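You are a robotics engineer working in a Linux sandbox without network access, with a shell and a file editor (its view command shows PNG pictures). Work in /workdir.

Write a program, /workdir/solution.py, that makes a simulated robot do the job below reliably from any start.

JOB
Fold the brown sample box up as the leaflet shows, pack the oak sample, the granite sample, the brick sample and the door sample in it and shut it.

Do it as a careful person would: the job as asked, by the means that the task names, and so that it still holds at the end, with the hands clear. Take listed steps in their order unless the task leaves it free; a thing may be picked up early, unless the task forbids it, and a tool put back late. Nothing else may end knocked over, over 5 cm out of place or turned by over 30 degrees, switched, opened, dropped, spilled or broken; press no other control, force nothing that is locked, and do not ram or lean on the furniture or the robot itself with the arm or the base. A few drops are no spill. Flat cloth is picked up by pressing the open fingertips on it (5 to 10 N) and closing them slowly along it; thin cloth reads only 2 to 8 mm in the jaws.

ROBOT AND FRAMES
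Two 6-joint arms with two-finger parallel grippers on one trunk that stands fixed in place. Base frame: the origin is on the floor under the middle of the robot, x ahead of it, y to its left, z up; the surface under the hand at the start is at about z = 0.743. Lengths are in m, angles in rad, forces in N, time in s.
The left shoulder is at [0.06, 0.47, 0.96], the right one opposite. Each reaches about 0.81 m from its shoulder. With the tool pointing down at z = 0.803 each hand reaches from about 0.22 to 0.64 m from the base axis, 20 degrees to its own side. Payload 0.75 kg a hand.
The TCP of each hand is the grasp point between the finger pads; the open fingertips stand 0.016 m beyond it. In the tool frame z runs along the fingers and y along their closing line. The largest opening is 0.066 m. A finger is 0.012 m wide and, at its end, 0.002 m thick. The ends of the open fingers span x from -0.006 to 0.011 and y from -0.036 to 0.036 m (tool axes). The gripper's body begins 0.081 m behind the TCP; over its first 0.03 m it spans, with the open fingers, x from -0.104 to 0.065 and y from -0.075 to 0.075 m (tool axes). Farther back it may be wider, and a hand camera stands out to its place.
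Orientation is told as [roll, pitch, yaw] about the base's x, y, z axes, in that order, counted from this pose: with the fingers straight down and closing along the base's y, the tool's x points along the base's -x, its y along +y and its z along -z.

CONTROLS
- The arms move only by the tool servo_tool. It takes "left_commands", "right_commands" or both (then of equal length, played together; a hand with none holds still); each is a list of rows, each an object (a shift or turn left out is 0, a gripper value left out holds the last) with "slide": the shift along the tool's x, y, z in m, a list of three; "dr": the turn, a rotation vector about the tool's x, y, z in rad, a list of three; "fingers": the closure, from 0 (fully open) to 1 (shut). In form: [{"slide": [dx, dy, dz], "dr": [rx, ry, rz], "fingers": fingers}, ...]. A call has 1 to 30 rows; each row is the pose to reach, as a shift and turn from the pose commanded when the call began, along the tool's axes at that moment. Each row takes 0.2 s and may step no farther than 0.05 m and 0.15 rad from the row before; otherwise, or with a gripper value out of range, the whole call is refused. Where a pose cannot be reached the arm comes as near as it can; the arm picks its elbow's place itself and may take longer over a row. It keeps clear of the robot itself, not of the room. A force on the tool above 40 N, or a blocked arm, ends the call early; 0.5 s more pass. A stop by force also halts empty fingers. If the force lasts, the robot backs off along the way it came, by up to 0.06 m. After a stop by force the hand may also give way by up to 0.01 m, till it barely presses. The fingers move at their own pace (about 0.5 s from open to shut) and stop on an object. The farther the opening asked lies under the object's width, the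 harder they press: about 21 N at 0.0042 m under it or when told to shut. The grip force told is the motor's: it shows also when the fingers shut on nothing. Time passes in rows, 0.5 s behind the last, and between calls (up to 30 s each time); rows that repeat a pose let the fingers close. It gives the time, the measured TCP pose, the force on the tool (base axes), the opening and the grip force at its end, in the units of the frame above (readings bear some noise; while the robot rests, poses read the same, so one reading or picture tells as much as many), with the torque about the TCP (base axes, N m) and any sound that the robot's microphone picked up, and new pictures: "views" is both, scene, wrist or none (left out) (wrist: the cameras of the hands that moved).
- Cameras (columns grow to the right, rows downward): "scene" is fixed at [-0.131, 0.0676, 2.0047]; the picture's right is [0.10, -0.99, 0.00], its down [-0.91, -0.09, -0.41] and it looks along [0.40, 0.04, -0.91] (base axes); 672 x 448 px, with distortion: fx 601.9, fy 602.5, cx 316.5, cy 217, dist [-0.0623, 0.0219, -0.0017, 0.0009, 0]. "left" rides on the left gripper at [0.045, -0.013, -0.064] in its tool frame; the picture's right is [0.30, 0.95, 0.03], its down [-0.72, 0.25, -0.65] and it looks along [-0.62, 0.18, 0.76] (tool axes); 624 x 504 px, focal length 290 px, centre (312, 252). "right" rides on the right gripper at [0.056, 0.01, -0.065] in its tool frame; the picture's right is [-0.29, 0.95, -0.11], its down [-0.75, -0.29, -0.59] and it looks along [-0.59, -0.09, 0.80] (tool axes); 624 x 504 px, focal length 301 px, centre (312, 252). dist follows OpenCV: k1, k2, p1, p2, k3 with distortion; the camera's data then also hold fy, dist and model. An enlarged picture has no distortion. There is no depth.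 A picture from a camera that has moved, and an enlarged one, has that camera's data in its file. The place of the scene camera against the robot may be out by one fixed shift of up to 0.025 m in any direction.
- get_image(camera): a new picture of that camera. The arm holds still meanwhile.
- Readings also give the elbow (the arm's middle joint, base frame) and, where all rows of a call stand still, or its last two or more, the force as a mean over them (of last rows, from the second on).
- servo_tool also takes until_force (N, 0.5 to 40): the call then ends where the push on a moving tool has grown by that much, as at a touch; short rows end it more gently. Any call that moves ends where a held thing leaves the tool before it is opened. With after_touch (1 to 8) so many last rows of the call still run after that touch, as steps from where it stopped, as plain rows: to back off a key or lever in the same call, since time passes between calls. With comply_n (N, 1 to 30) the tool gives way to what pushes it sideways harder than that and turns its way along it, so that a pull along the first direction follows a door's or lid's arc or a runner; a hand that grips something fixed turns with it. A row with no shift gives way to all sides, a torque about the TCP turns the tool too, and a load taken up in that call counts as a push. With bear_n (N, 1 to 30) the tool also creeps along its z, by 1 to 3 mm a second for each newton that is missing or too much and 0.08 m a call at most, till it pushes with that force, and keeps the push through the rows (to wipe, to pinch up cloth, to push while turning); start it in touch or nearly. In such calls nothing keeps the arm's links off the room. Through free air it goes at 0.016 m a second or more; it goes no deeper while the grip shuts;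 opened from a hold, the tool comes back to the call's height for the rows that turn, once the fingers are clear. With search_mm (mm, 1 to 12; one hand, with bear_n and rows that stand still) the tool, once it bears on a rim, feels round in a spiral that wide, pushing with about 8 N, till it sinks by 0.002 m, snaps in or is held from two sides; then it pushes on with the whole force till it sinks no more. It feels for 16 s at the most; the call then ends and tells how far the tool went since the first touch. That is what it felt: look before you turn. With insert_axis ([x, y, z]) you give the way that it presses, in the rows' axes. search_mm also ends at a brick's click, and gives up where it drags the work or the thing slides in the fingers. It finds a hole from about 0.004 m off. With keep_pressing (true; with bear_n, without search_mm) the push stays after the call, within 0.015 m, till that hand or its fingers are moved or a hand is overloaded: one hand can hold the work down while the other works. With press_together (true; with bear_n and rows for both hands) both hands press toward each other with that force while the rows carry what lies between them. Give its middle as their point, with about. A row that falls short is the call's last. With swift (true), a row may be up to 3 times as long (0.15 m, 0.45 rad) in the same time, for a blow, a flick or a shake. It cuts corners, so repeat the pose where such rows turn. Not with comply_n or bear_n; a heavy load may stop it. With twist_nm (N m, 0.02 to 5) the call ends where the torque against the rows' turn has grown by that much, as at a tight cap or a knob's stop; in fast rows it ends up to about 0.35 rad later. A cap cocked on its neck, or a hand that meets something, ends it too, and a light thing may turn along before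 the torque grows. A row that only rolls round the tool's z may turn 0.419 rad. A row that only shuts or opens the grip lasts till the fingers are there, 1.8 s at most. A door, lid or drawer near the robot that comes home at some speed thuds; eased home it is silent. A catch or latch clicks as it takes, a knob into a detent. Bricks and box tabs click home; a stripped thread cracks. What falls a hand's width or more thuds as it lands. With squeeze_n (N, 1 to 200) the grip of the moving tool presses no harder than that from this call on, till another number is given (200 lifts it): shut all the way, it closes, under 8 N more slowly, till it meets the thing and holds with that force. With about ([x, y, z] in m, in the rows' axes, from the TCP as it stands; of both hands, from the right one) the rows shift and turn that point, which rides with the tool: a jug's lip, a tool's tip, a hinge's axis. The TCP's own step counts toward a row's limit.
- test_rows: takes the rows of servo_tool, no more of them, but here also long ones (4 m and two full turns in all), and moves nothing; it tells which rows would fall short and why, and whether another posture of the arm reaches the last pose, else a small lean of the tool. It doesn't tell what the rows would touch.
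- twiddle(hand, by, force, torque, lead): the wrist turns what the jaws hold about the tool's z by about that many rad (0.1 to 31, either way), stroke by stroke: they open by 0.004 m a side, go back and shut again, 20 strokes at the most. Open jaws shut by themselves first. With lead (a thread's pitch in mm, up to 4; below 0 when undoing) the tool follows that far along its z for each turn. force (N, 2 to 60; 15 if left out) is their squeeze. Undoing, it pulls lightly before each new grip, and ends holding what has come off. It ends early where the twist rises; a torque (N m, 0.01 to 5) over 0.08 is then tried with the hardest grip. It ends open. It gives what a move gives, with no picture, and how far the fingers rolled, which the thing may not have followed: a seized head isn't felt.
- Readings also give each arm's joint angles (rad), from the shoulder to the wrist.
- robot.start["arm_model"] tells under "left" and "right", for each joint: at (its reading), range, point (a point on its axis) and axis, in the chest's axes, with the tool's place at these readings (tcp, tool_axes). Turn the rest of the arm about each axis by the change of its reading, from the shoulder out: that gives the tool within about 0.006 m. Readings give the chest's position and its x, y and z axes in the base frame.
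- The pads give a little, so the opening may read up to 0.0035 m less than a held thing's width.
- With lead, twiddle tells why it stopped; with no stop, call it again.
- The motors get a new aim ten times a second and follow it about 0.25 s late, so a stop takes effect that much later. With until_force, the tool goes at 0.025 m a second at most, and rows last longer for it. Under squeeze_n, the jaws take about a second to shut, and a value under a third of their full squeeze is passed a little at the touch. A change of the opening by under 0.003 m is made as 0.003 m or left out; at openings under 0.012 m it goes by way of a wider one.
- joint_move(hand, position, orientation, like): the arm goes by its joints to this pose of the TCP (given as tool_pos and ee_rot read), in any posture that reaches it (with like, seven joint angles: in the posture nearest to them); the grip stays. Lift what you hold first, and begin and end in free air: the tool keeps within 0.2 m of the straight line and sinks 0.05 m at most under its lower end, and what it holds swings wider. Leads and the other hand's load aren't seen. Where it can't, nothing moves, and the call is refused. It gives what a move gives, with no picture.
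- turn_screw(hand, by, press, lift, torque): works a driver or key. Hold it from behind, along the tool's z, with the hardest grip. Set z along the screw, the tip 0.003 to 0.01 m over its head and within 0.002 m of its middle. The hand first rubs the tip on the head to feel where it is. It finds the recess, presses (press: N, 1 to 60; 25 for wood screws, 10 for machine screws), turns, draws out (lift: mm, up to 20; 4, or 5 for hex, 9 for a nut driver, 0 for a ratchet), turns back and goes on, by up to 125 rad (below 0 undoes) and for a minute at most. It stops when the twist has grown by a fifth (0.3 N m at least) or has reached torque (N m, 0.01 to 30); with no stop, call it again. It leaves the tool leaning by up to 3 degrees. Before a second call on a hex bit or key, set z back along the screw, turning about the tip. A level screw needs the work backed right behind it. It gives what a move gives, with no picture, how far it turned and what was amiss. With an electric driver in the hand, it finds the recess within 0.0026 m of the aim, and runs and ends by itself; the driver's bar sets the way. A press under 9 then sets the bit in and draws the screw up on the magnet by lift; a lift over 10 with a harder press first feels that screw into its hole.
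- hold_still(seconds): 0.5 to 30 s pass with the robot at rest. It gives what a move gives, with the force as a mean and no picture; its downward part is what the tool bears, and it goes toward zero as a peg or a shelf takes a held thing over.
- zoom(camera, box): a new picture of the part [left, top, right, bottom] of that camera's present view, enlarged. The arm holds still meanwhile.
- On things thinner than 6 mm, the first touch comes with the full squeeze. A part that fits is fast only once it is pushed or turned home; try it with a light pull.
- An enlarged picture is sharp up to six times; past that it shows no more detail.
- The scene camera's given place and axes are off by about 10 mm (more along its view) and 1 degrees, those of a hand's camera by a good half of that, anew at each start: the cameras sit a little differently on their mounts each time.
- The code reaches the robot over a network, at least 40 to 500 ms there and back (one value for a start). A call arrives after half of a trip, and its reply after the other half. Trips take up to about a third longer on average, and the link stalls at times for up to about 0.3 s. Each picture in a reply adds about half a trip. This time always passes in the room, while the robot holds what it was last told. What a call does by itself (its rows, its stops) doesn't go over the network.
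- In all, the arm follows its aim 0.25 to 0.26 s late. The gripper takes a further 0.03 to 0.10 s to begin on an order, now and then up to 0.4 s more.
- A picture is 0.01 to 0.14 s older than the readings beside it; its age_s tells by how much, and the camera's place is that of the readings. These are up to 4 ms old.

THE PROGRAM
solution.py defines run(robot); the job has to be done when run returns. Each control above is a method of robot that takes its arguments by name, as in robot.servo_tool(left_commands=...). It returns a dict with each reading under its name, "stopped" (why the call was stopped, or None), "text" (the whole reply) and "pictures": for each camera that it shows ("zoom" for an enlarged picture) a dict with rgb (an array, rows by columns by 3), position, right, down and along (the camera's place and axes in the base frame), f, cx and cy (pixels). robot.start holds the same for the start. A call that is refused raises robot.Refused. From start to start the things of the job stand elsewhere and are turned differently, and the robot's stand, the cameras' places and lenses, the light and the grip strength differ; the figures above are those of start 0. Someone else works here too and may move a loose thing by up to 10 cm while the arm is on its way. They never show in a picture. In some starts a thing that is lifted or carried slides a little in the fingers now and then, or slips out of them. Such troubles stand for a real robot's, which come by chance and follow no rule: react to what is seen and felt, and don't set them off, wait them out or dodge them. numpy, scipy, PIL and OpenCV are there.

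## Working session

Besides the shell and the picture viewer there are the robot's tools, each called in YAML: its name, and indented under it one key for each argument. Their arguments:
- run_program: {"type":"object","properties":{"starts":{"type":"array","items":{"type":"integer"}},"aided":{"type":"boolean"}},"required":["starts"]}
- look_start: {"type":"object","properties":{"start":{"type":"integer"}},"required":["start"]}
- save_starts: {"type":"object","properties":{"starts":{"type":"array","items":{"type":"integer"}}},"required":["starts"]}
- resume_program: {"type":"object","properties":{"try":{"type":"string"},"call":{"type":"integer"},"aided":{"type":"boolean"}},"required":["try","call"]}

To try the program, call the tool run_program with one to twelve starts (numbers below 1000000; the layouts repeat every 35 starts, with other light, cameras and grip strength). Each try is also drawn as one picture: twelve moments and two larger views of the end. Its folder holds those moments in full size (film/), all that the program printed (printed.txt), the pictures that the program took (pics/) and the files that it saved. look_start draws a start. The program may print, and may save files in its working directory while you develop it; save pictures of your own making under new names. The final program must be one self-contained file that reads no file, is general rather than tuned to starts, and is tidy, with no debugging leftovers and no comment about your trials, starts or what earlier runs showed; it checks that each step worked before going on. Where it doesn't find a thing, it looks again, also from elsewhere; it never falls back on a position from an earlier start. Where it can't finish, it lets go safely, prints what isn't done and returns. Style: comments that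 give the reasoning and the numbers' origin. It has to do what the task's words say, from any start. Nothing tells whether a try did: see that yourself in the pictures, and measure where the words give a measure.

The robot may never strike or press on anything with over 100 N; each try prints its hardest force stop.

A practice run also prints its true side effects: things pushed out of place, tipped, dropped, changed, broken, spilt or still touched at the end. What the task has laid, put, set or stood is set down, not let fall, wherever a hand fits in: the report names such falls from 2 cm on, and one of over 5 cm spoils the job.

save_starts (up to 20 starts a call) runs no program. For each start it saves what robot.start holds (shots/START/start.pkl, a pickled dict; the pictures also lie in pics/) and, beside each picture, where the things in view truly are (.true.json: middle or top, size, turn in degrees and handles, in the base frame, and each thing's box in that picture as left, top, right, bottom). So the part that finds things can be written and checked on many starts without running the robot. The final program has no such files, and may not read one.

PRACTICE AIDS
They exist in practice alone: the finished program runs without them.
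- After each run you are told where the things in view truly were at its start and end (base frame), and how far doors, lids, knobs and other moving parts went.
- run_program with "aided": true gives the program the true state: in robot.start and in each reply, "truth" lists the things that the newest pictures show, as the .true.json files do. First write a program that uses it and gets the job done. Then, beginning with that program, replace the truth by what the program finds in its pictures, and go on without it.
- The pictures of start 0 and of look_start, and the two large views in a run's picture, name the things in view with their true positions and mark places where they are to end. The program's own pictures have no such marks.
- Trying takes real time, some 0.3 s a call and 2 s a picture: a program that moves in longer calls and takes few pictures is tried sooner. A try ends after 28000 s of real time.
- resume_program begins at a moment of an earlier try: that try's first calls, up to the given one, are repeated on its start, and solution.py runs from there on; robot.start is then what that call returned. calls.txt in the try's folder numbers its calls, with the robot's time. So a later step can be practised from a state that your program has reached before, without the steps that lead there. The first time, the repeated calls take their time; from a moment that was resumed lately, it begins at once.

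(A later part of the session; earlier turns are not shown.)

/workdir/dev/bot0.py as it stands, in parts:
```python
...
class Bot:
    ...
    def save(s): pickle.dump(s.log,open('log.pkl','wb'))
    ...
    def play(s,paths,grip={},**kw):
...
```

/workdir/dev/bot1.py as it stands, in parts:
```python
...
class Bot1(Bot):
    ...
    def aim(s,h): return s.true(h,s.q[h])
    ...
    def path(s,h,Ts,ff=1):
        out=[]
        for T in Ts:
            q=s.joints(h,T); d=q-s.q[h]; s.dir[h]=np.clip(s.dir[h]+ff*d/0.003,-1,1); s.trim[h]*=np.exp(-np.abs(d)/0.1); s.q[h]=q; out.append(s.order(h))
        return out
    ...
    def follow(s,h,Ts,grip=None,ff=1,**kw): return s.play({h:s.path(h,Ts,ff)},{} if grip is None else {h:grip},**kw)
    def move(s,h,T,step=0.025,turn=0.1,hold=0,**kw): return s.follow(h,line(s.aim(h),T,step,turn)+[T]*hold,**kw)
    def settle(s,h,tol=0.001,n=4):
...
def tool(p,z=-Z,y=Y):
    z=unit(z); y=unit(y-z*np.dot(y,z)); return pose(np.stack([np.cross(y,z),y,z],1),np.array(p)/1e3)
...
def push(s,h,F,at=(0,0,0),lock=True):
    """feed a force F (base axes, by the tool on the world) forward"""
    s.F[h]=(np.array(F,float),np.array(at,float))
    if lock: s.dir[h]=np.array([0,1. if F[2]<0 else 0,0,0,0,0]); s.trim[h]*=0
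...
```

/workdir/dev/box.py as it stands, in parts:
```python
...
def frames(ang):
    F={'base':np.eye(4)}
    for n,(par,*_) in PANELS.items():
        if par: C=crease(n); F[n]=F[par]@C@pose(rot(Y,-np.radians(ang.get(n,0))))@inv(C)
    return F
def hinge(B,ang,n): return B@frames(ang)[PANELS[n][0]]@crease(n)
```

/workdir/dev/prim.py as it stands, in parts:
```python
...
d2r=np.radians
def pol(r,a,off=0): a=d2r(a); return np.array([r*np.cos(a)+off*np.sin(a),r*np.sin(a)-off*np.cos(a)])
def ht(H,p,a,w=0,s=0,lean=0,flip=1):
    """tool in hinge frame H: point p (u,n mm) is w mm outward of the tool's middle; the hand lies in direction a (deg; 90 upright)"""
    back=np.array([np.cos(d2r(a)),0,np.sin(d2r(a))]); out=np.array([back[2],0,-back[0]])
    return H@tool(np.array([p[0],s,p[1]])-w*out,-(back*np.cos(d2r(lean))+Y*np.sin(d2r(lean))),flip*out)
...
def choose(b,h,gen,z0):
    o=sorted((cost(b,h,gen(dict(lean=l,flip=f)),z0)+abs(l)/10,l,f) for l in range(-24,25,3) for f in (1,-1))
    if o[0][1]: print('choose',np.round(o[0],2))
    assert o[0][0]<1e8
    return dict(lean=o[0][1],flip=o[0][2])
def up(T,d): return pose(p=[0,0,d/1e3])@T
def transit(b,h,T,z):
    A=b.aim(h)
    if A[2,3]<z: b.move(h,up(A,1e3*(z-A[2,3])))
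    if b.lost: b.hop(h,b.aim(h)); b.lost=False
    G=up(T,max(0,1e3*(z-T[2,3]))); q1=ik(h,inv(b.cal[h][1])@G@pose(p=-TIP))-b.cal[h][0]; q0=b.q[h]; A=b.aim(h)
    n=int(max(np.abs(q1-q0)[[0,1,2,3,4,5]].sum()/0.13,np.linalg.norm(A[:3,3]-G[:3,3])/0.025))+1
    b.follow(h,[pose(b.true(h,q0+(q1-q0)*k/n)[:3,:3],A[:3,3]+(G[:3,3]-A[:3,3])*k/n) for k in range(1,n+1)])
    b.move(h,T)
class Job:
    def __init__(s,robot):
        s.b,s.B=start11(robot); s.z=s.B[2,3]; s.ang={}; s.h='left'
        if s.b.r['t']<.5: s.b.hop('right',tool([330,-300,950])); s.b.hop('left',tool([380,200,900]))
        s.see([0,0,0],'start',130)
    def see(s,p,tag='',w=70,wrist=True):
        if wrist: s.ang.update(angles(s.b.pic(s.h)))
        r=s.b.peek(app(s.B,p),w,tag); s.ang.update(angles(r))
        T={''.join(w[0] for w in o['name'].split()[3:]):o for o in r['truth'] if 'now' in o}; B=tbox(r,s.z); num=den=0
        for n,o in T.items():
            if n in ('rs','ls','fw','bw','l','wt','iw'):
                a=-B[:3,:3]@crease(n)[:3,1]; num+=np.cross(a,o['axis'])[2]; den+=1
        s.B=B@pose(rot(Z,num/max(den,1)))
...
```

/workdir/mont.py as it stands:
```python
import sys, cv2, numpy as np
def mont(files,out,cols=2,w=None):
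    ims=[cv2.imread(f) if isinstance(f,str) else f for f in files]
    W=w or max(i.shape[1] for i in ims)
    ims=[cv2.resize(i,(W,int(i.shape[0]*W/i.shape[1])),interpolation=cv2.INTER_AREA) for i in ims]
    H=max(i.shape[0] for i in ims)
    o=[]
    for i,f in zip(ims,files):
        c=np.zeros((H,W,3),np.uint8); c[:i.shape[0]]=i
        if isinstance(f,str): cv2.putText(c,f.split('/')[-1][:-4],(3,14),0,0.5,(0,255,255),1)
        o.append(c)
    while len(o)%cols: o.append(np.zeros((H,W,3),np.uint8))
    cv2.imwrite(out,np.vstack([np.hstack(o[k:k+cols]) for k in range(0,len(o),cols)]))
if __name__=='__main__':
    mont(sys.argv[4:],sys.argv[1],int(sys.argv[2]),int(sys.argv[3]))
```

```bash
cd /workdir && head -12 runs/030_start11/printed.txt; python3 mont.py tmp/a.png 4 420 $(ls runs/030_start11/pics/*.png | grep -v /000 | tail -18 | head -8)
```

```text
2 439.8 start [0.395, 0.363, 0.733] 0.0 0 {'iw': 88.3, 'wt': 6.1, 'rfe': 86.0, 'fw': 25.0, 'lfe': 86.7, 'rs': 79.8, 'ls': 72.8, 'lbe': -8.2} ([0.3, -0.7, -2.7], 0.0658, 0.1)
73.0 42.0 60.921044015156326
14 463.1 held [0.395, 0.366, 0.733] 0.0 0 {'fw': 78.2, 'wt': 5.7, 'iw': 81.8, 'rfe': 86.8, 'lfe': 87.2, 'rs': 79.6, 'ls': 75.6, 'lbe': -8.2} ([-8.8, 2.6, 34.8], 0.0513, 0.1)
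in -13.5,0.5 out 52.3,3.4 op 65.8 | in -13.0,0.3 out 47.0,3.1 op 60.0 | in -10.8,1.3 out 27.8,38.0 op 51.3
20 469.2 rest [0.395, 0.367, 0.733] -1.0 0 {'iw': 81.8, 'wt': 5.7, 'fw': 40.5, 'rfe': 86.5, 'lfe': 87.1, 'rs': 79.6, 'ls': 75.6, 'lbe': -8.2} ([1.3, 0.4, -3.0], 0.0661, 0.0)
91.0 37.578947368421055 52.201592689524794
34 494.3 held [0.395, 0.368, 0.733] -1.0 0 {'fw': 94.3, 'wt': 7.7, 'iw': 77.2, 'rfe': 114.4, 'lfe': 112.0, 'rs': 78.3, 'ls': 76.8, 'lbe': -8.2} ([-8.3, 1.1, 31.5], 0.0447, 0.1)
in -22.6,0.8 out 43.5,3.7 op 66.1 | in -22.2,0.7 out 37.8,3.5 op 60.0 | in -21.4,1.6 out 14.5,31.3 op 44.7
40 500.2 rest [0.394, 0.371, 0.733] -1.0 0 {'iw': 77.2, 'wt': 6.2, 'fw': 52.5, 'rfe': 86.4, 'lfe': 87.1, 'rs': 78.3, 'ls': 76.8, 'lbe': -8.2} ([-0.1, -0.1, -3.0], 0.0661, 0.1)
[]
47 512.1 roll [0.395, 0.377, 0.733] 0.0 0 {'iw': 100.7, 'wt': 6.5, 'fw': 55.4, 'rfe': 86.4, 'lfe': 87.9, 'rs': 78.3, 'ls': 76.9, 'lbe': -8.2} ([-2.2, 1.3, 8.7], 0.0513, 0.5)
[]
```

View /workdir/tmp/a.png

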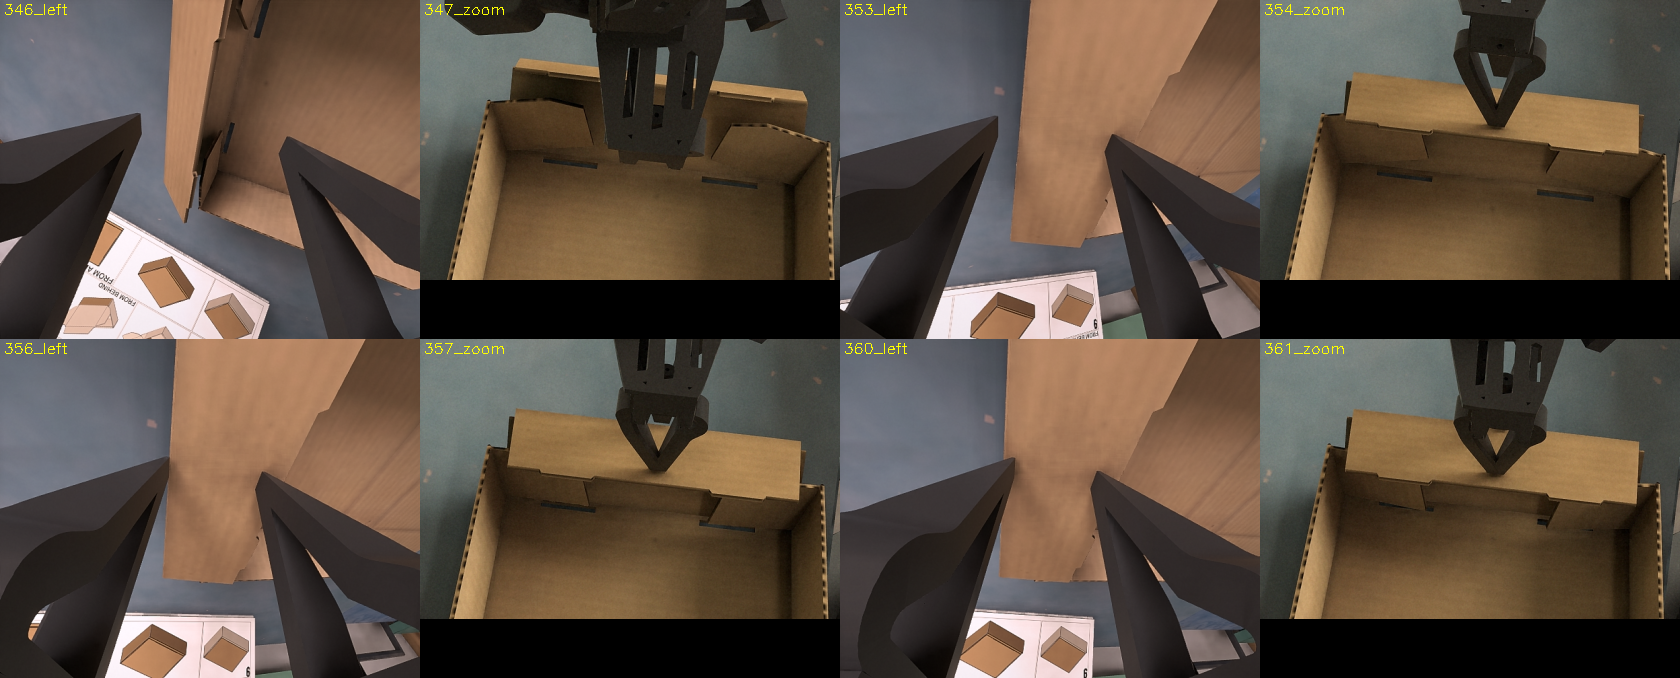

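```bash
cd /workdir && cat >> dev/prim.py <<'E'
    def noise(s,r):
        l=[l for l in r['text'].split('\n') if 'sound' in l or 'click' in l or 'heard' in l]
        if l: print(l)
        assert not s.b.lost
    def roll3(s,rho=39):
        b,h=s.b,s.h; B=s.B.copy(); P=[0,-.09,.03]; f0=s.ang['fw']; a0=f0+s.ang['wt']+s.ang['iw']
        def T(fw,ab,t,w,F,k):
            wt=np.interp(ab-fw,[0,150,180],[4,8,70]); p=app(frames(dict(fw=fw,wt=wt,iw=ab-fw-wt))['iw'],[0,-.1435-rho/1e3,0])*1e3
            z=np.array([0,np.sin(d2r(t)),-np.cos(d2r(t))]); out=np.array([0,z[2],-z[1]])
            return B@tool(p+out*w/2,z,k['flip']*out)
        K=np.array([(f0,a0-6,186-a0,30,0),(f0+3,158,22,30,6),(75,178,2,30,12),(95,196,-16,30,12),(93,218,-38,30,10),(92,224,-46,56,4),(91,230,0,36,5),(90,255,0,18,5),(90,268,0,9,5)])
        k=choose(b,h,lambda k:[T(*x,k) for x in K],s.z); T0=T(*K[0],k); b.follow(h,[b.aim(h)],grip=1-30/66,squeeze_n=20); transit(b,h,T0,s.z+.12); b.settle(h,.0015)
        for a,c in zip(K,K[1:]):
            Ts=[];g=[]
            for x in np.linspace(0,1,11)[1:]:
                v=a+(c-a)*x; b.push(h,[0,0,-v[4]],lock=False); Ts+=b.path(h,[T(*v,k)]); g.append(1-v[3]/66)
            r=b.play({h:Ts},{h:g}); s.see(P,'roll',wrist=False); s.noise(r)
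        r=b.follow(h,[b.aim(h)]*4,grip=1); s.see(P,'pinched'); s.noise(r)
        b.push(h,[0,0,-22],lock=False); r=b.follow(h,[up(b.aim(h),-4)]*6,vmax=.007); s.see(P,'pressed'); s.noise(r); b.push(h,[0,0,0],lock=False); b.follow(h,[up(b.aim(h),4)],vmax=.01)
        b.follow(h,[b.aim(h)]*3,grip=.6); s.see(P,'open'); b.move(h,up(b.aim(h),70)); s.see(P,'rest')
E
sed -i "s/^        s.see(\[0,0,0\],'start',130)/        elif s.b.at('left')[2,3]>s.z+.07: s.b.hop('left',up(s.b.at('left'),15))\n&/" dev/prim.py
cat > solution.py <<'E'
import sys; sys.path.insert(0,'/workdir/dev')
from prim import *
def run(robot):
    j=Job(robot); b,h=j.b,j.h
    try:
        j.roll3()
    finally: j.b.save()
E
tail -1 runs/030_start11/calls.txt
```

```text
327 528.1 s zoom
```

resume_program:
  try: "030_start11"
  call: 327
  aided: true

```text
start 11: the program crashed; ended at 550 s after 17 calls; force stops 7, the hardest at 59 N; side effects: sample box inner is still touched; picture: runs/031_start11/film.png
truly, at the start (base frame, m): brown sample box middle [0.407, 0.134, 0.733], turned 0.0 degrees; oak sample middle [0.626, -0.083, 0.742], turned 39.0 degrees; brown sample box inside top [0.407, 0.135, 0.734], turned 0.0 degrees; granite sample middle [0.425, -0.229, 0.742], turned -29.0 degrees; brick sample middle [0.386, -0.139, 0.741], turned -52.0 degrees; door sample middle [0.524, -0.229, 0.74], turned -112.0 degrees; brown sample box back wall middle [0.406, 0.243, 0.733], turned to -0.0 degrees (shut 90.0, open 0.0); brown sample box left side middle [0.282, 0.133, 0.733], turned to 0.0 degrees (shut 90.0, open 0.0); brown sample box left back ear middle [0.282, 0.241, 0.733], turned to 0.0 degrees (shut 90.0, open 0.0); brown sample box front wall middle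 [0.407, 0.024, 0.733], turned to -0.0 degrees (shut 90.0, open 0.0); brown sample box right side middle [0.531, 0.134, 0.733], turned to 0.0 degrees (shut 90.0, open 0.0); brown sample box right back ear middle [0.53, 0.241, 0.733], turned to 0.0 degrees (shut 90.0, open 0.0); brown sample box wall top middle [0.407, -0.007, 0.733], turned to -0.0 degrees (shut 90.0, open 0.0); brown sample box left front ear middle [0.283, 0.026, 0.733], turned to -0.0 degrees (shut 90.0, open 0.0); brown sample box lid middle [0.406, 0.347, 0.733], turned to 0.0 degrees (shut 90.0, open 0.0); brown sample box right front ear middle [0.531, 0.026, 0.733], turned to -0.0 degrees (shut 90.0, open 0.0)
truly, at the end (base frame, m): brown sample box middle [0.402, 0.384, 0.733], turned -2.0 degrees; oak sample middle [0.626, -0.083, 0.742], turned 39.0 degrees; brown sample box inside top [0.402, 0.385, 0.734], turned -2.0 degrees; granite sample middle [0.425, -0.229, 0.742], turned -29.0 degrees; brick sample middle [0.386, -0.139, 0.741], turned -52.0 degrees; door sample middle [0.524, -0.229, 0.74], turned -112.0 degrees; brown sample box inner wall middle [0.399, 0.317, 0.789], turned to 104.5 degrees (shut 90.0, open 0.0); brown sample box wall top middle [0.398, 0.291, 0.79], turned to 7.0 degrees (shut 90.0, open 0.0); brown sample box front wall middle [0.399, 0.297, 0.76], turned to 78.5 degrees (shut 90.0, open 0.0); brown sample box left front ear middle [0.329, 0.307, 0.762], turned to 88.0 degrees (shut 90.0, open 0.0); brown sample box right front ear middle [0.473, 0.323, 0.759], turned to 132.8 degrees (shut 90.0, open 0.0); brown sample box right side middle [0.497, 0.381, 0.76], turned to 92.7 degrees (shut 90.0, open 0.0); brown sample box left side middle [0.303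, 0.387, 0.76], turned to 85.2 degrees (shut 90.0, open 0.0); brown sample box back wall middle [0.405, 0.493, 0.733], turned to 0.0 degrees (shut 90.0, open 0.0); brown sample box right back ear middle [0.501, 0.488, 0.76], turned to -1.1 degrees (shut 90.0, open 0.0); brown sample box left back ear middle [0.302, 0.494, 0.76], turned to -8.2 degrees (shut 90.0, open 0.0)
truly, parts that move: brown sample box back wall turns from 90 (shut) to 0 (open) degrees: -0 at the start, -0.1 to -0 on the way, 0 at the end; brown sample box left side turns from 90 (shut) to 0 (open) degrees: 0 at the start, 0 to 90.2 on the way, 85.2 at the end; brown sample box left back ear turns from 90 (shut) to 0 (open) degrees: 0 at the start, -8.2 to 0 on the way, -8.2 at the end; brown sample box front wall turns from 90 (shut) to 0 (open) degrees: -0 at the start, -0 to 94.3 on the way, 78.5 at the end; brown sample box right side turns from 90 (shut) to 0 (open) degrees: 0 at the start, 0 to 92.8 on the way, 92.7 at the end; brown sample box right back ear turns from 90 (shut) to 0 (open) degrees: 0 at the start, -1.2 to 0 on the way, -1.1 at the end; brown sample box wall top turns from 90 (shut) to 0 (open) degrees: -0 at the start, -0 to 7.9 on the way, 7 at the end; brown sample box left front ear turns from 90 (shut) to 0 (open) degrees: -0 at the start, -0 to 112.2 on the way, 88 at the end
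3 529.0 start [0.403, 0.378, 0.733] -2.0 0 {'iw': 89.2, 'wt': 6.2, 'fw': 52.5, 'lfe': 87.2, 'rfe': 86.5, 'ls': 85.1, 'rs': 80.4, 'lbe': -8.2} ([0.4, 0.2, -2.9], 0.0255, 0.1)
11 541.8 roll [0.403, 0.381, 0.733] -2.0 0 {'iw': 104.5, 'wt': 6.5, 'fw': 47.4, 'lfe': 87.1, 'rfe': 86.5, 'ls': 85.0, 'rs': 80.4, 'lbe': -8.2} ([3.8, -3.5, -0.6], 0.0296, 0.0)
13 544.7 roll [0.402, 0.383, 0.733] -2.0 0 {'iw': 105.2, 'wt': 6.8, 'fw': 66.1, 'lfe': 91.3, 'rfe': 113.3, 'ls': 85.1, 'rs': 83.8, 'lbe': -8.2} ([4.4, -2.6, 6.4], 0.0296, 0.0)
15 547.5 roll [0.401, 0.384, 0.733] -2.0 0 {'iw': 104.7, 'wt': 6.9, 'fw': 78.4, 'lfe': 108.3, 'rfe': 133.0, 'rs': 92.8, 'ls': 88.4, 'lbe': -8.2} ([-6.8, -0.9, 25.4], 0.0284, 0.1)
STOP 549.4 stopped in row 6 (left hand): the force on the tool passed its limit at 43 N (the readings are from after the stop); the commanded pose is now the measured one []
17 549.4 roll [0.402, 0.384, 0.733] -2.0 0 {'iw': 104.5, 'wt': 7.0, 'fw': 78.5, 'lfe': 88.0, 'rfe': 132.8, 'rs': 92.7, 'ls': 85.2, 'lbe': -8.2} ([-0.4, 0.9, 6.5], 0.029, 0.1)
Traceback (most recent call last):
  File "solution.py", line 6, in run
    j.roll3()
    ~~~~~~~^^
  File "/workdir/dev/prim.py", line 189, in roll3
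    r=b.play({h:Ts},{h:g}); s.see(P,'roll',wrist=False); s.noise(r)
                                                         ~~~~~~~^^^
  File "/workdir/dev/prim.py", line 176, in noise
    assert not s.b.lost
           ^^^^^^^^^^^^
AssertionError
```

```bash
cd /workdir && grep -h -E "'(ls|rs)': 1[2-9][0-9]" runs/0*/printed.txt | cut -c1-200; grep -l -E "'(ls|rs)': 1[2-9][0-9]" runs/0*/printed.txt
```

```text
44 67.1 turned [0.408, 0.181, 0.733] 3.0 0 {'rs': 131.0, 'wt': 1.1, 'iw': 1.2, 'ls': 1.1, 'lfe': 0.7, 'lbe': 1.1} ([0.0, 1.0, 1.7], 0.0017, 32.9)
9 90.0 turned [0.377, 0.175, 0.735] 3.0 1 {'rs': 124.2, 'wt': 0.9, 'iw': 1.0, 'ls': 0.9, 'lbe': 0.9, 'lfe': 0.6} ([0.2, -0.2, 1.7], 0.0029, 10.3)
24 120.5 turned [0.391, 0.171, 0.734] 3.0 1 {'rs': 125.0, 'wt': 0.8, 'iw': 1.0, 'ls': 0.9, 'lbe': 0.9, 'lfe': 0.6} ([-0.3, 0.0, 1.0], 0.0029, 10.2)
35 140.8 turned [0.404, 0.169, 0.733] 5.0 0 {'rs': 135.7, 'rfe': -1.1, 'rbe': -1.2, 'wt': 0.8, 'iw': 0.9, 'ls': 0.9, 'lfe': 0.6, 'lbe': 0.8} ([0.2, 0.7, 4.1], 0.0029, 11.9)
46 161.0 turned [0.412, 0.169, 0.733] 6.0 0 {'rs': 138.4, 'rfe': -3.9, 'rbe': -3.9, 'wt': 0.8, 'ls': 0.9, 'iw': 0.9, 'lfe': 0.6, 'lbe': 0.8} ([-1.3, 2.8, 9.1], 0.0026, 11.6)
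60 184.1 turned [0.417, 0.17, 0.733] 6.0 0 {'rs': 139.1, 'rfe': -4.7, 'rbe': -4.8, 'wt': 0.7, 'iw': 0.9, 'ls': 0.9, 'lfe': 0.6, 'lbe': 0.8} ([-3.1, 3.7, 16.3], 0.0026, 12.6)
74 207.3 turned [0.421, 0.166, 0.733] 7.0 0 {'rs': 140.9, 'rbe': -7.7, 'rfe': -7.6, 'wt': 0.7, 'ls': 0.8, 'iw': 0.8, 'lbe': 0.8, 'lfe': 0.6} ([-1.2, 3.7, 19.0], 0.0029, 10.5)
74 123.0 turned [0.405, 0.195, 0.733] -3.0 0 {'ls': 139.2, 'lfe': -3.9, 'lbe': -4.0} ([-7.7, 5.2, 10.7], 0.0017, 33.0)
76 124.2 pressed [0.405, 0.195, 0.733] -3.0 0 {'ls': 141.7, 'lfe': -9.6, 'lbe': -9.7} ([-9.1, 6.4, 15.9], 0.002, 32.8)
78 125.6 opened [0.405, 0.195, 0.733] -3.0 0 {'ls': 142.3, 'lfe': -12.1, 'lbe': -12.3} ([-7.8, 4.6, 12.9], 0.0145, 4.9)
80 126.8 pressed [0.41, 0.194, 0.733] -3.0 0 {'ls': 144.1, 'lfe': -16.0, 'lbe': -16.1} ([-8.9, 5.0, 16.6], 0.0151, 7.6)
82 128.6 pressed [0.41, 0.194, 0.733] -3.0 0 {'ls': 147.2, 'lfe': -23.5, 'lbe': -23.7} ([-9.2, 4.7, 21.9], 0.0157, 9.2)
112 195.3 turned [0.411, 0.191, 0.733] -3.0 0 {'rs': 138.4, 'rbe': -3.4, 'rfe': -3.4, 'ls': 72.6, 'lbe': -8.2, 'lfe': -8.1} ([1.1, -1.0, 8.8], 0.002, 33.2)
runs/012_start11/printed.txt
runs/013_start11/printed.txt
runs/021_start11/printed.txt
```

```bash
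cd /workdir && cat >> dev/prim.py <<'E'
    def keys(s,T,K,P,n=10,grip=None,**kw):
        b,h=s.b,s.h
        for a,c in zip(K,K[1:]):
            Ts=[]
            for x in np.linspace(0,1,n+1)[1:]:
                v=np.array(a)+np.subtract(c,a)*x; b.push(h,[0,0,-v[-1]],lock=False); Ts+=b.path(h,[T(*v[:-1])])
            r=b.play({h:Ts},{} if grip is None else {h:grip},**kw); s.see(P,'key',wrist=False); s.noise(r)
    def roll4(s,sq=14):
        b,h=s.b,s.h; H=hinge(s.B,s.ang,'fw'); P=[0,-.09,.03]; f0=s.ang['fw']; a0=f0+s.ang['wt']+s.ang['iw']
        T=lambda fw,a,w,d,k:ht(H,pol(62,fw)+pol(-d,a,1.5),a,w/2,0,**k)
        K=[(f0,a0-90,54,10,0),(f0+3,a0-88,54,10,7),(75,80,54,10,10),(98,95,54,10,10),(94,110,54,10,8),(92,100,45,32,10),(91,90,25,56,12),(90,90,9,57,12)]
        k=choose(b,h,lambda k:[T(*x[:4],k) for x in K],s.z); b.follow(h,[b.aim(h)],grip=0,squeeze_n=sq)
        transit(b,h,T(*K[0][:3],-12,k),s.z+.12); b.settle(h,.0015); b.move(h,T(*K[0][:4],k),step=.005); b.follow(h,[b.aim(h)]*4,grip=1); s.see(P,'gripped',wrist=False)
        s.keys(lambda *v:T(*v,k),K,P,grip=1)
        s.keys(lambda *v:T(*v,k),[K[-1],(90,90,9,60,25),(90,90,9,57,0)],P,n=5)
        b.follow(h,[b.aim(h)]*3,grip=.7); s.see(P,'open'); b.move(h,up(b.aim(h),90)); s.see(P,'rest')
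E
sed -i 's/roll3/roll4/' solution.py
```

```text
(no output)
```

resume_program:
  try: "030_start11"
  call: 327
  aided: true

```text
start 11: the program ran to its end; ended at 579 s after 37 calls; force stops 0; side effects: none; picture: runs/032_start11/film.png
truly, at the start (base frame, m): brown sample box middle [0.407, 0.134, 0.733], turned 0.0 degrees; oak sample middle [0.626, -0.083, 0.742], turned 39.0 degrees; brown sample box inside top [0.407, 0.135, 0.734], turned 0.0 degrees; granite sample middle [0.425, -0.229, 0.742], turned -29.0 degrees; brick sample middle [0.386, -0.139, 0.741], turned -52.0 degrees; door sample middle [0.524, -0.229, 0.74], turned -112.0 degrees; brown sample box back wall middle [0.406, 0.243, 0.733], turned to -0.0 degrees (shut 90.0, open 0.0); brown sample box left side middle [0.282, 0.133, 0.733], turned to 0.0 degrees (shut 90.0, open 0.0); brown sample box left back ear middle [0.282, 0.241, 0.733], turned to 0.0 degrees (shut 90.0, open 0.0); brown sample box front wall middle [0.407, 0.024, 0.733], turned to -0.0 degrees (shut 90.0, open 0.0); brown sample box right side middle [0.531, 0.134, 0.733], turned to 0.0 degrees (shut 90.0, open 0.0); brown sample box right back ear middle [0.53, 0.241, 0.733], turned to 0.0 degrees (shut 90.0, open 0.0); brown sample box wall top middle [0.407, -0.007, 0.733], turned to -0.0 degrees (shut 90.0, open 0.0); brown sample box left front ear middle [0.283, 0.026, 0.733], turned to -0.0 degrees (shut 90.0, open 0.0); brown sample box lid middle [0.406, 0.347, 0.733], turned to 0.0 degrees (shut 90.0, open 0.0); brown sample box right front ear middle [0.531, 0.026, 0.733], turned to -0.0 degrees (shut 90.0, open 0.0)
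truly, at the end (base frame, m): brown sample box middle [0.404, 0.419, 0.733], turned 0.0 degrees; oak sample middle [0.626, -0.083, 0.742], turned 39.0 degrees; brown sample box inside top [0.404, 0.42, 0.734], turned 0.0 degrees; granite sample middle [0.425, -0.229, 0.742], turned -29.0 degrees; brick sample middle [0.386, -0.139, 0.741], turned -52.0 degrees; door sample middle [0.524, -0.229, 0.74], turned -112.0 degrees; brown sample box inner wall middle [0.405, 0.296, 0.793], turned to 74.1 degrees (shut 90.0, open 0.0); brown sample box wall top middle [0.405, 0.289, 0.766], turned to 3.7 degrees (shut 90.0, open 0.0); brown sample box front wall middle [0.405, 0.314, 0.748], turned to 34.1 degrees (shut 90.0, open 0.0); brown sample box right front ear middle [0.477, 0.339, 0.765], turned to 86.3 degrees (shut 90.0, open 0.0); brown sample box left front ear middle [0.335, 0.338, 0.763], turned to 85.8 degrees (shut 90.0, open 0.0); brown sample box left side middle [0.305, 0.418, 0.76], turned to 84.9 degrees (shut 90.0, open 0.0); brown sample box right side middle [0.506, 0.419, 0.76], turned to 80.3 degrees (shut 90.0, open 0.0); brown sample box back wall middle [0.404, 0.528, 0.733], turned to 0.0 degrees (shut 90.0, open 0.0); brown sample box right back ear middle [0.506, 0.526, 0.76], turned to -1.1 degrees (shut 90.0, open 0.0); brown sample box left back ear middle [0.301, 0.526, 0.76], turned to -8.2 degrees (shut 90.0, open 0.0)
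truly, parts that move: brown sample box back wall turns from 90 (shut) to 0 (open) degrees: -0 at the start, -0.2 to 0.2 on the way, 0 at the end; brown sample box left side turns from 90 (shut) to 0 (open) degrees: 0 at the start, 0 to 85.1 on the way, 84.9 at the end; brown sample box left back ear turns from 90 (shut) to 0 (open) degrees: 0 at the start, -8.2 to 0 on the way, -8.2 at the end; brown sample box front wall turns from 90 (shut) to 0 (open) degrees: -0 at the start, -0 to 77.5 on the way, 34.1 at the end; brown sample box right side turns from 90 (shut) to 0 (open) degrees: 0 at the start, 0 to 90 on the way, 80.3 at the end; brown sample box right back ear turns from 90 (shut) to 0 (open) degrees: 0 at the start, -1.1 to 0 on the way, -1.1 at the end; brown sample box wall top turns from 90 (shut) to 0 (open) degrees: -0 at the start, -0 to 15.4 on the way, 3.7 at the end; brown sample box left front ear turns from 90 (shut) to 0 (open) degrees: -0 at the start, -0 to 87.8 on the way, 85.8 at the end
3 529.0 start [0.403, 0.378, 0.733] -2.0 0 {'iw': 89.2, 'wt': 6.2, 'fw': 52.5, 'lfe': 87.2, 'rfe': 86.5, 'ls': 85.1, 'rs': 80.4, 'lbe': -8.2} ([0.4, 0.2, -2.9], 0.0255, 0.1)
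12 542.3 gripped [0.402, 0.38, 0.733] -2.0 0 {'iw': 93.0, 'wt': 4.5, 'fw': 50.6, 'rfe': 86.5, 'lfe': 87.1, 'rs': 80.4, 'ls': 85.1, 'lbe': -8.2} ([1.7, -2.2, 1.4], 0.0531, 12.3)
14 545.1 key [0.401, 0.38, 0.733] -2.0 0 {'iw': 96.6, 'wt': 4.4, 'fw': 49.4, 'rfe': 86.5, 'lfe': 87.1, 'rs': 80.4, 'ls': 85.0, 'lbe': -8.2} ([3.3, -2.8, -2.3], 0.0525, 11.6)
16 548.0 key [0.399, 0.394, 0.733] -2.0 0 {'iw': 105.5, 'wt': 4.5, 'fw': 59.6, 'rfe': 95.8, 'lfe': 87.1, 'rs': 80.5, 'ls': 85.0, 'lbe': -8.2} ([4.5, -2.9, -2.4], 0.0522, 12.2)
18 550.8 key [0.398, 0.4, 0.733] -2.0 0 {'iw': 105.1, 'wt': 4.5, 'fw': 76.3, 'lfe': 87.6, 'rfe': 121.4, 'rs': 87.0, 'ls': 85.0, 'lbe': -8.2} ([0.9, -0.5, 6.4], 0.0522, 11.6)
20 553.8 key [0.399, 0.397, 0.733] -2.0 0 {'iw': 105.5, 'wt': 5.7, 'fw': 77.4, 'lfe': 87.8, 'rfe': 123.9, 'rs': 90.0, 'ls': 84.9, 'lbe': -8.2} ([-0.6, -0.6, 5.6], 0.0499, 12.1)
(left the tool)
23 558.4 key [0.401, 0.422, 0.733] 0.0 0 {'wt': 5.2, 'fw': 56.9, 'iw': 74.1, 'lfe': 85.8, 'rfe': 86.4, 'ls': 84.9, 'rs': 80.3, 'lbe': -8.2} ([-4.6, 3.2, 6.7], 0.0241, 11.2)
25 561.7 key [0.402, 0.421, 0.733] 0.0 0 {'wt': 12.5, 'fw': 43.2, 'iw': 71.1, 'lfe': 85.8, 'rfe': 86.4, 'rs': 80.3, 'ls': 84.9, 'lbe': -8.2} ([-9.9, 4.2, 33.0], 0.0258, 15.0)
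27 564.9 key [0.402, 0.421, 0.733] 0.0 0 {'wt': 13.0, 'fw': 32.1, 'iw': 71.2, 'lfe': 85.8, 'rfe': 86.4, 'rs': 80.3, 'ls': 84.9, 'lbe': -8.2} ([-9.7, 6.5, 30.1], 0.0307, 16.1)
29 567.2 key [0.402, 0.42, 0.733] 0.0 0 {'wt': 15.4, 'fw': 16.7, 'iw': 78.4, 'lfe': 85.8, 'rfe': 86.4, 'rs': 80.3, 'ls': 84.9, 'lbe': -8.2} ([-4.3, 1.4, 32.8], 0.036, 12.5)
31 569.6 key [0.404, 0.42, 0.733] 0.0 0 {'wt': 7.4, 'iw': 79.3, 'fw': 24.0, 'lfe': 85.8, 'rfe': 86.4, 'rs': 80.3, 'ls': 84.9, 'lbe': -8.2} ([-1.8, 0.2, 3.4], 0.0275, 11.1)
34 576.3 open [0.404, 0.42, 0.733] 0.0 0 {'wt': 7.4, 'iw': 79.3, 'fw': 24.7, 'lfe': 85.8, 'rfe': 86.4, 'rs': 80.3, 'ls': 84.9, 'lbe': -8.2} ([0.0, -0.1, 3.8], 0.0267, 12.0)
37 578.1 rest [0.404, 0.419, 0.733] 0.0 0 {'iw': 74.1, 'wt': 3.7, 'fw': 34.1, 'rfe': 86.3, 'lfe': 85.8, 'ls': 84.9, 'rs': 80.3, 'lbe': -8.2} ([0.0, -0.9, -3.3], 0.0194, 0.1)
```

```bash
cd /workdir && python3 - <<'E'
s=open('/workdir/dev/prim.py').read()
s=s.replace("T=lambda fw,a,w,d,k:ht(H,pol(62,fw)+pol(-d,a,1.5),a,w/2,0,**k)","T=lambda fw,a,w,d,k:ht(H,pol(62,min(fw,90))-[max(0,fw-90),0]+pol(-d,a,1.5),a,w/2,0,**k)")
s=s.replace("K=[(f0,a0-90,54,10,0),(f0+3,a0-88,54,10,7),(75,80,54,10,10),(98,95,54,10,10),(94,110,54,10,8),(92,100,45,32,10),(91,90,25,56,12),(90,90,9,57,12)]",
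"K=[(f0,a0-90,54,10,0),(f0+3,76,54,10,7),(75,80,54,10,12),(115,82,54,10,14),(118,115,54,10,10),(118,100,45,32,10),(118,90,25,56,12),(118,90,9,57,12)]").replace("(90,90,9,60,25),(90,90,9,57,0)","(118,90,9,60,25),(118,90,9,57,0)")
open('/workdir/dev/prim.py','w').write(s)
E
```

```text
(no output)
```

resume_program:
  try: "030_start11"
  call: 327
  aided: true

```text
start 11: the program ran to its end; ended at 576 s after 40 calls; force stops 0; side effects: none; picture: runs/033_start11/film.png
truly, at the start (base frame, m): brown sample box middle [0.407, 0.134, 0.733], turned 0.0 degrees; oak sample middle [0.626, -0.083, 0.742], turned 39.0 degrees; brown sample box inside top [0.407, 0.135, 0.734], turned 0.0 degrees; granite sample middle [0.425, -0.229, 0.742], turned -29.0 degrees; brick sample middle [0.386, -0.139, 0.741], turned -52.0 degrees; door sample middle [0.524, -0.229, 0.74], turned -112.0 degrees; brown sample box back wall middle [0.406, 0.243, 0.733], turned to -0.0 degrees (shut 90.0, open 0.0); brown sample box left side middle [0.282, 0.133, 0.733], turned to 0.0 degrees (shut 90.0, open 0.0); brown sample box left back ear middle [0.282, 0.241, 0.733], turned to 0.0 degrees (shut 90.0, open 0.0); brown sample box front wall middle [0.407, 0.024, 0.733], turned to -0.0 degrees (shut 90.0, open 0.0); brown sample box right side middle [0.531, 0.134, 0.733], turned to 0.0 degrees (shut 90.0, open 0.0); brown sample box right back ear middle [0.53, 0.241, 0.733], turned to 0.0 degrees (shut 90.0, open 0.0); brown sample box wall top middle [0.407, -0.007, 0.733], turned to -0.0 degrees (shut 90.0, open 0.0); brown sample box left front ear middle [0.283, 0.026, 0.733], turned to -0.0 degrees (shut 90.0, open 0.0); brown sample box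 lid middle [0.406, 0.347, 0.733], turned to 0.0 degrees (shut 90.0, open 0.0); brown sample box right front ear middle [0.531, 0.026, 0.733], turned to -0.0 degrees (shut 90.0, open 0.0)
truly, at the end (base frame, m): brown sample box middle [0.409, 0.464, 0.733], turned -2.0 degrees; oak sample middle [0.626, -0.083, 0.742], turned 39.0 degrees; brown sample box inside top [0.409, 0.466, 0.734], turned -2.0 degrees; granite sample middle [0.425, -0.229, 0.742], turned -29.0 degrees; brick sample middle [0.386, -0.139, 0.741], turned -52.0 degrees; door sample middle [0.524, -0.229, 0.74], turned -112.0 degrees; brown sample box inner wall middle [0.405, 0.329, 0.777], turned to 77.7 degrees (shut 90.0, open 0.0); brown sample box wall top middle [0.405, 0.326, 0.749], turned to 7.9 degrees (shut 90.0, open 0.0); brown sample box front wall middle [0.406, 0.356, 0.74], turned to 15.7 degrees (shut 90.0, open 0.0); brown sample box left front ear middle [0.337, 0.386, 0.763], turned to 86.7 degrees (shut 90.0, open 0.0); brown sample box right front ear middle [0.479, 0.382, 0.765], turned to 86.0 degrees (shut 90.0, open 0.0); brown sample box left side middle [0.31, 0.467, 0.76], turned to 84.9 degrees (shut 90.0, open 0.0); brown sample box right side middle [0.51, 0.462, 0.76], turned to 80.2 degrees (shut 90.0, open 0.0); brown sample box back wall middle [0.411, 0.573, 0.733], turned to -0.0 degrees (shut 90.0, open 0.0); brown sample box left back ear middle [0.308, 0.574, 0.76], turned to -8.2 degrees (shut 90.0, open 0.0); brown sample box right back ear middle [0.513, 0.569, 0.76], turned to -1.1 degrees (shut 90.0, open 0.0)
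truly, parts that move: brown sample box back wall turns from 90 (shut) to 0 (open) degrees: -0 at the start, -0.8 to 0.4 on the way, -0 at the end; brown sample box left side turns from 90 (shut) to 0 (open) degrees: 0 at the start, 0 to 85.1 on the way, 84.9 at the end; brown sample box left back ear turns from 90 (shut) to 0 (open) degrees: 0 at the start, -8.2 to 0 on the way, -8.2 at the end; brown sample box front wall turns from 90 (shut) to 0 (open) degrees: -0 at the start, -0 to 59.4 on the way, 15.7 at the end; brown sample box right side turns from 90 (shut) to 0 (open) degrees: 0 at the start, 0 to 81.5 on the way, 80.2 at the end; brown sample box right back ear turns from 90 (shut) to 0 (open) degrees: 0 at the start, -1.1 to 0 on the way, -1.1 at the end; brown sample box wall top turns from 90 (shut) to 0 (open) degrees: -0 at the start, -0 to 10.3 on the way, 7.9 at the end; brown sample box left front ear turns from 90 (shut) to 0 (open) degrees: -0 at the start, -0 to 87.2 on the way, 86.7 at the end
3 529.0 start [0.403, 0.378, 0.733] -2.0 0 {'iw': 89.2, 'wt': 6.2, 'fw': 52.5, 'lfe': 87.2, 'rfe': 86.5, 'ls': 85.1, 'rs': 80.4, 'lbe': -8.2} ([0.4, 0.2, -2.9], 0.0255, 0.1)
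14 544.4 gripped [0.403, 0.381, 0.734] -2.0 0 {'iw': 94.5, 'wt': 4.1, 'fw': 49.2, 'lfe': 87.1, 'rfe': 86.5, 'ls': 85.1, 'rs': 80.4, 'lbe': -8.2} ([0.8, -0.5, 0.7], 0.0528, 12.4)
16 547.4 key [0.402, 0.38, 0.733] -2.0 0 {'iw': 107.2, 'wt': 4.5, 'fw': 54.1, 'lfe': 87.1, 'rfe': 92.3, 'ls': 85.0, 'rs': 80.7, 'lbe': -8.2} ([2.3, -1.8, 4.8], 0.0519, 13.1)
18 550.2 key [0.398, 0.396, 0.733] -2.0 0 {'iw': 107.2, 'wt': 4.5, 'fw': 57.5, 'lfe': 87.1, 'rfe': 97.4, 'ls': 85.0, 'rs': 81.1, 'lbe': -8.2} ([2.9, -2.7, -2.2], 0.0516, 13.3)
20 553.0 key [0.397, 0.436, 0.733] -2.0 0 {'iw': 107.1, 'wt': 4.5, 'fw': 59.4, 'lfe': 87.1, 'rfe': 100.1, 'ls': 85.0, 'rs': 81.5, 'lbe': -8.2} ([4.3, -3.0, -2.1], 0.0516, 12.3)
(left the tool)
23 557.0 key [0.399, 0.456, 0.733] -2.0 0 {'wt': 6.5, 'iw': 84.9, 'fw': 55.7, 'lfe': 87.0, 'rfe': 86.4, 'ls': 85.0, 'rs': 80.4, 'lbe': -8.2} ([0.1, -0.5, 4.0], 0.0235, 10.6)
25 559.9 key [0.402, 0.453, 0.733] -1.0 0 {'wt': 9.3, 'iw': 74.9, 'fw': 44.1, 'lfe': 86.9, 'rfe': 86.3, 'ls': 85.0, 'rs': 80.3, 'lbe': -8.2} ([-6.0, -1.1, 12.6], 0.0197, 11.3)
(left the tool)
28 565.5 key [0.406, 0.477, 0.733] -2.0 0 {'iw': 78.5, 'wt': 10.3, 'lfe': 86.7, 'rfe': 86.1, 'ls': 84.9, 'rs': 80.2, 'lbe': -8.2} ([-1.0, 0.0, 1.7], 0.0023, 11.1)
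30 568.3 key [0.404, 0.475, 0.733] -2.0 0 {'iw': 79.6, 'wt': 9.8, 'lfe': 86.7, 'rfe': 86.1, 'ls': 84.9, 'rs': 80.2, 'lbe': -8.2} ([-3.2, 2.6, 4.9], 0.0023, 12.0)
32 570.1 key [0.404, 0.475, 0.733] -2.0 0 {'iw': 85.8, 'wt': 2.6, 'lfe': 86.7, 'rfe': 86.1, 'ls': 84.9, 'rs': 80.2, 'lbe': -8.2} ([-5.0, 4.1, 25.7], 0.0023, 11.9)
34 571.9 key [0.409, 0.468, 0.734] -1.0 1 {'iw': 79.2, 'wt': 6.6, 'fw': 4.8, 'lfe': 86.7, 'rfe': 86.1, 'ls': 84.9, 'rs': 80.2, 'lbe': -8.2} ([-1.1, 0.4, -3.7], 0.0023, 11.3)
37 573.6 open [0.409, 0.469, 0.733] -1.0 0 {'iw': 79.2, 'wt': 8.0, 'fw': 7.5, 'lfe': 86.7, 'rfe': 86.1, 'ls': 84.9, 'rs': 80.2, 'lbe': -8.2} ([0.1, -1.1, -3.7], 0.0203, 0.1)
40 575.4 rest [0.409, 0.464, 0.733] -2.0 0 {'iw': 77.7, 'wt': 7.9, 'fw': 15.7, 'lfe': 86.7, 'rfe': 86.0, 'ls': 84.9, 'rs': 80.2, 'lbe': -8.2} ([0.1, -0.5, -4.1], 0.0203, 0.0)
```

```bash
cd /workdir && python3 - <<'E'
s=open('/workdir/dev/prim.py').read()
a=s.index("K=[(f0,a0-90,54,10,0)"); b=s.index("\n",a)
s=s[:a]+"K=[(f0,a0-90,54,12,0),(f0+5,78,54,12,6),(88,98,54,12,18),(100,80,54,12,20),(108,88,54,12,20),(108,120,54,12,14),(108,100,45,34,10),(108,90,25,56,12),(108,90,9,57,12)]"+s[b:]
s=s.replace("(118,90,9,60,25),(118,90,9,57,0)","(108,90,9,60,25),(108,90,9,57,0)").replace("def roll4(s,sq=14)","def roll4(s,sq=26)")
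s=s.replace("        s.keys(lambda *v:T(*v,k),K,P,grip=1)\n","        s.keys(lambda *v:T(*v,k),K[:6],P,grip=1); s.keys(lambda *v:T(*v,k),K[5:],P,grip=1,squeeze_n=14)\n")
open('/workdir/dev/prim.py','w').write(s)
E
```

```text
(no output)
```

resume_program:
  try: "030_start11"
  call: 327
  aided: true

```text
start 11: the program crashed; ended at 564 s after 27 calls; force stops 1, the hardest at 40 N; side effects: sample box front is still touched; sample box roll is still touched; sample box inner is still touched; picture: runs/034_start11/film.png
truly, at the start (base frame, m): brown sample box middle [0.407, 0.134, 0.733], turned 0.0 degrees; oak sample middle [0.626, -0.083, 0.742], turned 39.0 degrees; brown sample box inside top [0.407, 0.135, 0.734], turned 0.0 degrees; granite sample middle [0.425, -0.229, 0.742], turned -29.0 degrees; brick sample middle [0.386, -0.139, 0.741], turned -52.0 degrees; door sample middle [0.524, -0.229, 0.74], turned -112.0 degrees; brown sample box back wall middle [0.406, 0.243, 0.733], turned to -0.0 degrees (shut 90.0, open 0.0); brown sample box left side middle [0.282, 0.133, 0.733], turned to 0.0 degrees (shut 90.0, open 0.0); brown sample box left back ear middle [0.282, 0.241, 0.733], turned to 0.0 degrees (shut 90.0, open 0.0); brown sample box front wall middle [0.407, 0.024, 0.733], turned to -0.0 degrees (shut 90.0, open 0.0); brown sample box right side middle [0.531, 0.134, 0.733], turned to 0.0 degrees (shut 90.0, open 0.0); brown sample box right back ear middle [0.53, 0.241, 0.733], turned to 0.0 degrees (shut 90.0, open 0.0); brown sample box wall top middle [0.407, -0.007, 0.733], turned to -0.0 degrees (shut 90.0, open 0.0); brown sample box left front ear middle [0.283, 0.026, 0.733], turned to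 -0.0 degrees (shut 90.0, open 0.0); brown sample box lid middle [0.406, 0.347, 0.733], turned to 0.0 degrees (shut 90.0, open 0.0); brown sample box right front ear middle [0.531, 0.026, 0.733], turned to -0.0 degrees (shut 90.0, open 0.0)
truly, at the end (base frame, m): brown sample box middle [0.401, 0.414, 0.733], turned -1.0 degrees; oak sample middle [0.626, -0.083, 0.742], turned 39.0 degrees; brown sample box inside top [0.401, 0.416, 0.734], turned -1.0 degrees; granite sample middle [0.425, -0.229, 0.742], turned -29.0 degrees; brick sample middle [0.386, -0.139, 0.741], turned -52.0 degrees; door sample middle [0.524, -0.229, 0.74], turned -112.0 degrees; brown sample box front wall middle [0.399, 0.322, 0.758], turned to 67.6 degrees (shut 90.0, open 0.0); brown sample box wall top middle [0.399, 0.31, 0.787], turned to 6.4 degrees (shut 90.0, open 0.0); brown sample box inner wall middle [0.399, 0.319, 0.815], turned to 37.3 degrees (shut 90.0, open 0.0); brown sample box right front ear middle [0.472, 0.333, 0.765], turned to 86.5 degrees (shut 90.0, open 0.0); brown sample box left front ear middle [0.33, 0.335, 0.763], turned to 87.1 degrees (shut 90.0, open 0.0); brown sample box right side middle [0.502, 0.412, 0.76], turned to 80.0 degrees (shut 90.0, open 0.0); brown sample box left side middle [0.302, 0.415, 0.76], turned to 84.5 degrees (shut 90.0, open 0.0); brown sample box back wall middle [0.402, 0.523, 0.733], turned to -0.0 degrees (shut 90.0, open 0.0); brown sample box right back ear middle [0.504, 0.52, 0.76], turned to -1.1 degrees (shut 90.0, open 0.0); brown sample box left back ear middle [0.299, 0.523, 0.76], turned to -8.2 degrees (shut 90.0, open 0.0)
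truly, parts that move: brown sample box back wall turns from 90 (shut) to 0 (open) degrees: -0 at the start, -0 to 0.1 on the way, -0 at the end; brown sample box left side turns from 90 (shut) to 0 (open) degrees: 0 at the start, 0 to 88.2 on the way, 84.5 at the end; brown sample box left back ear turns from 90 (shut) to 0 (open) degrees: 0 at the start, -8.2 to 0 on the way, -8.2 at the end; brown sample box front wall turns from 90 (shut) to 0 (open) degrees: -0 at the start, -0 to 90.8 on the way, 67.6 at the end; brown sample box right side turns from 90 (shut) to 0 (open) degrees: 0 at the start, 0 to 91.3 on the way, 80 at the end; brown sample box right back ear turns from 90 (shut) to 0 (open) degrees: 0 at the start, -1.1 to 0 on the way, -1.1 at the end; brown sample box wall top turns from 90 (shut) to 0 (open) degrees: -0 at the start, -0 to 7.4 on the way, 6.4 at the end; brown sample box left front ear turns from 90 (shut) to 0 (open) degrees: -0 at the start, -0 to 108.6 on the way, 87.1 at the end
.3 gripped [0.403, 0.386, 0.738] -1.0 1 {'iw': 104.5, 'fw': 41.8, 'rfe': 86.4, 'lfe': 87.1, 'ls': 85.0, 'rs': 80.4, 'lbe': -8.2} ([1.3, -1.5, 1.5], 0.0513, 26.0)
14 545.2 key [0.401, 0.381, 0.733] -1.0 0 {'iw': 108.1, 'wt': 4.3, 'fw': 55.8, 'lfe': 87.1, 'rfe': 98.2, 'ls': 85.0, 'rs': 80.9, 'lbe': -8.2} ([4.4, -1.7, 0.0], 0.051, 26.2)
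16 548.1 key [0.397, 0.388, 0.733] -2.0 0 {'iw': 107.5, 'wt': 4.3, 'fw': 76.4, 'lfe': 108.6, 'rfe': 130.5, 'rs': 91.3, 'ls': 88.2, 'lbe': -8.2} ([4.1, -4.1, 6.6], 0.051, 26.4)
18 550.9 key [0.396, 0.42, 0.733] -2.0 0 {'iw': 109.1, 'wt': 4.4, 'fw': 56.9, 'rfe': 92.7, 'lfe': 84.8, 'rs': 84.1, 'ls': 85.6, 'lbe': -8.2} ([-2.8, 1.1, 4.5], 0.051, 26.0)
20 553.8 key [0.395, 0.423, 0.733] -2.0 0 {'iw': 109.0, 'wt': 4.5, 'fw': 64.4, 'rfe': 103.4, 'lfe': 95.0, 'rs': 85.6, 'ls': 86.0, 'lbe': -8.2} ([2.2, -1.8, 4.3], 0.051, 26.0)
(left the tool)
23 557.8 key [0.398, 0.426, 0.733] -1.0 0 {'wt': 7.0, 'fw': 90.8, 'iw': 45.5, 'rfe': 92.5, 'lfe': 95.6, 'rs': 80.1, 'ls': 84.7, 'lbe': -8.2} ([-2.9, 5.4, 14.7], 0.0142, 20.1)
25 560.6 key [0.4, 0.414, 0.733] -1.0 0 {'fw': 89.6, 'wt': 3.5, 'iw': 21.3, 'rfe': 89.5, 'lfe': 89.6, 'rs': 80.0, 'ls': 84.5, 'lbe': -8.2} ([-3.5, 2.3, 13.7], 0.0049, 12.6)
STOP 563.6 stopped in row 10 (left hand): the force on the tool passed its limit at 40 N (the readings are from after the stop); the commanded pose is now the measured one []
27 563.6 key [0.401, 0.414, 0.733] -1.0 0 {'fw': 67.6, 'wt': 6.4, 'iw': 37.3, 'rfe': 86.5, 'lfe': 87.1, 'rs': 80.0, 'ls': 84.5, 'lbe': -8.2} ([0.8, -0.6, 7.8], 0.0139, 11.5)
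Traceback (most recent call last):
  File "solution.py", line 6, in run
    j.roll4()
    ~~~~~~~^^
  File "/workdir/dev/prim.py", line 206, in roll4
    s.keys(lambda *v:T(*v,k),K[:6],P,grip=1); s.keys(lambda *v:T(*v,k),K[5:],P,grip=1,squeeze_n=14)
                                              ~~~~~~^^^^^^^^^^^^^^^^^^^^^^^^^^^^^^^^^^^^^^^^^^^^^^^
  File "/workdir/dev/prim.py", line 199, in keys
    r=b.play({h:Ts},{} if grip is None else {h:grip},**kw); s.see(P,'key',wrist=False); s.noise(r)
                                                                                        ~~~~~~~^^^
  File "/workdir/dev/prim.py", line 176, in noise
    assert not s.b.lost
           ^^^^^^^^^^^^
AssertionError
```

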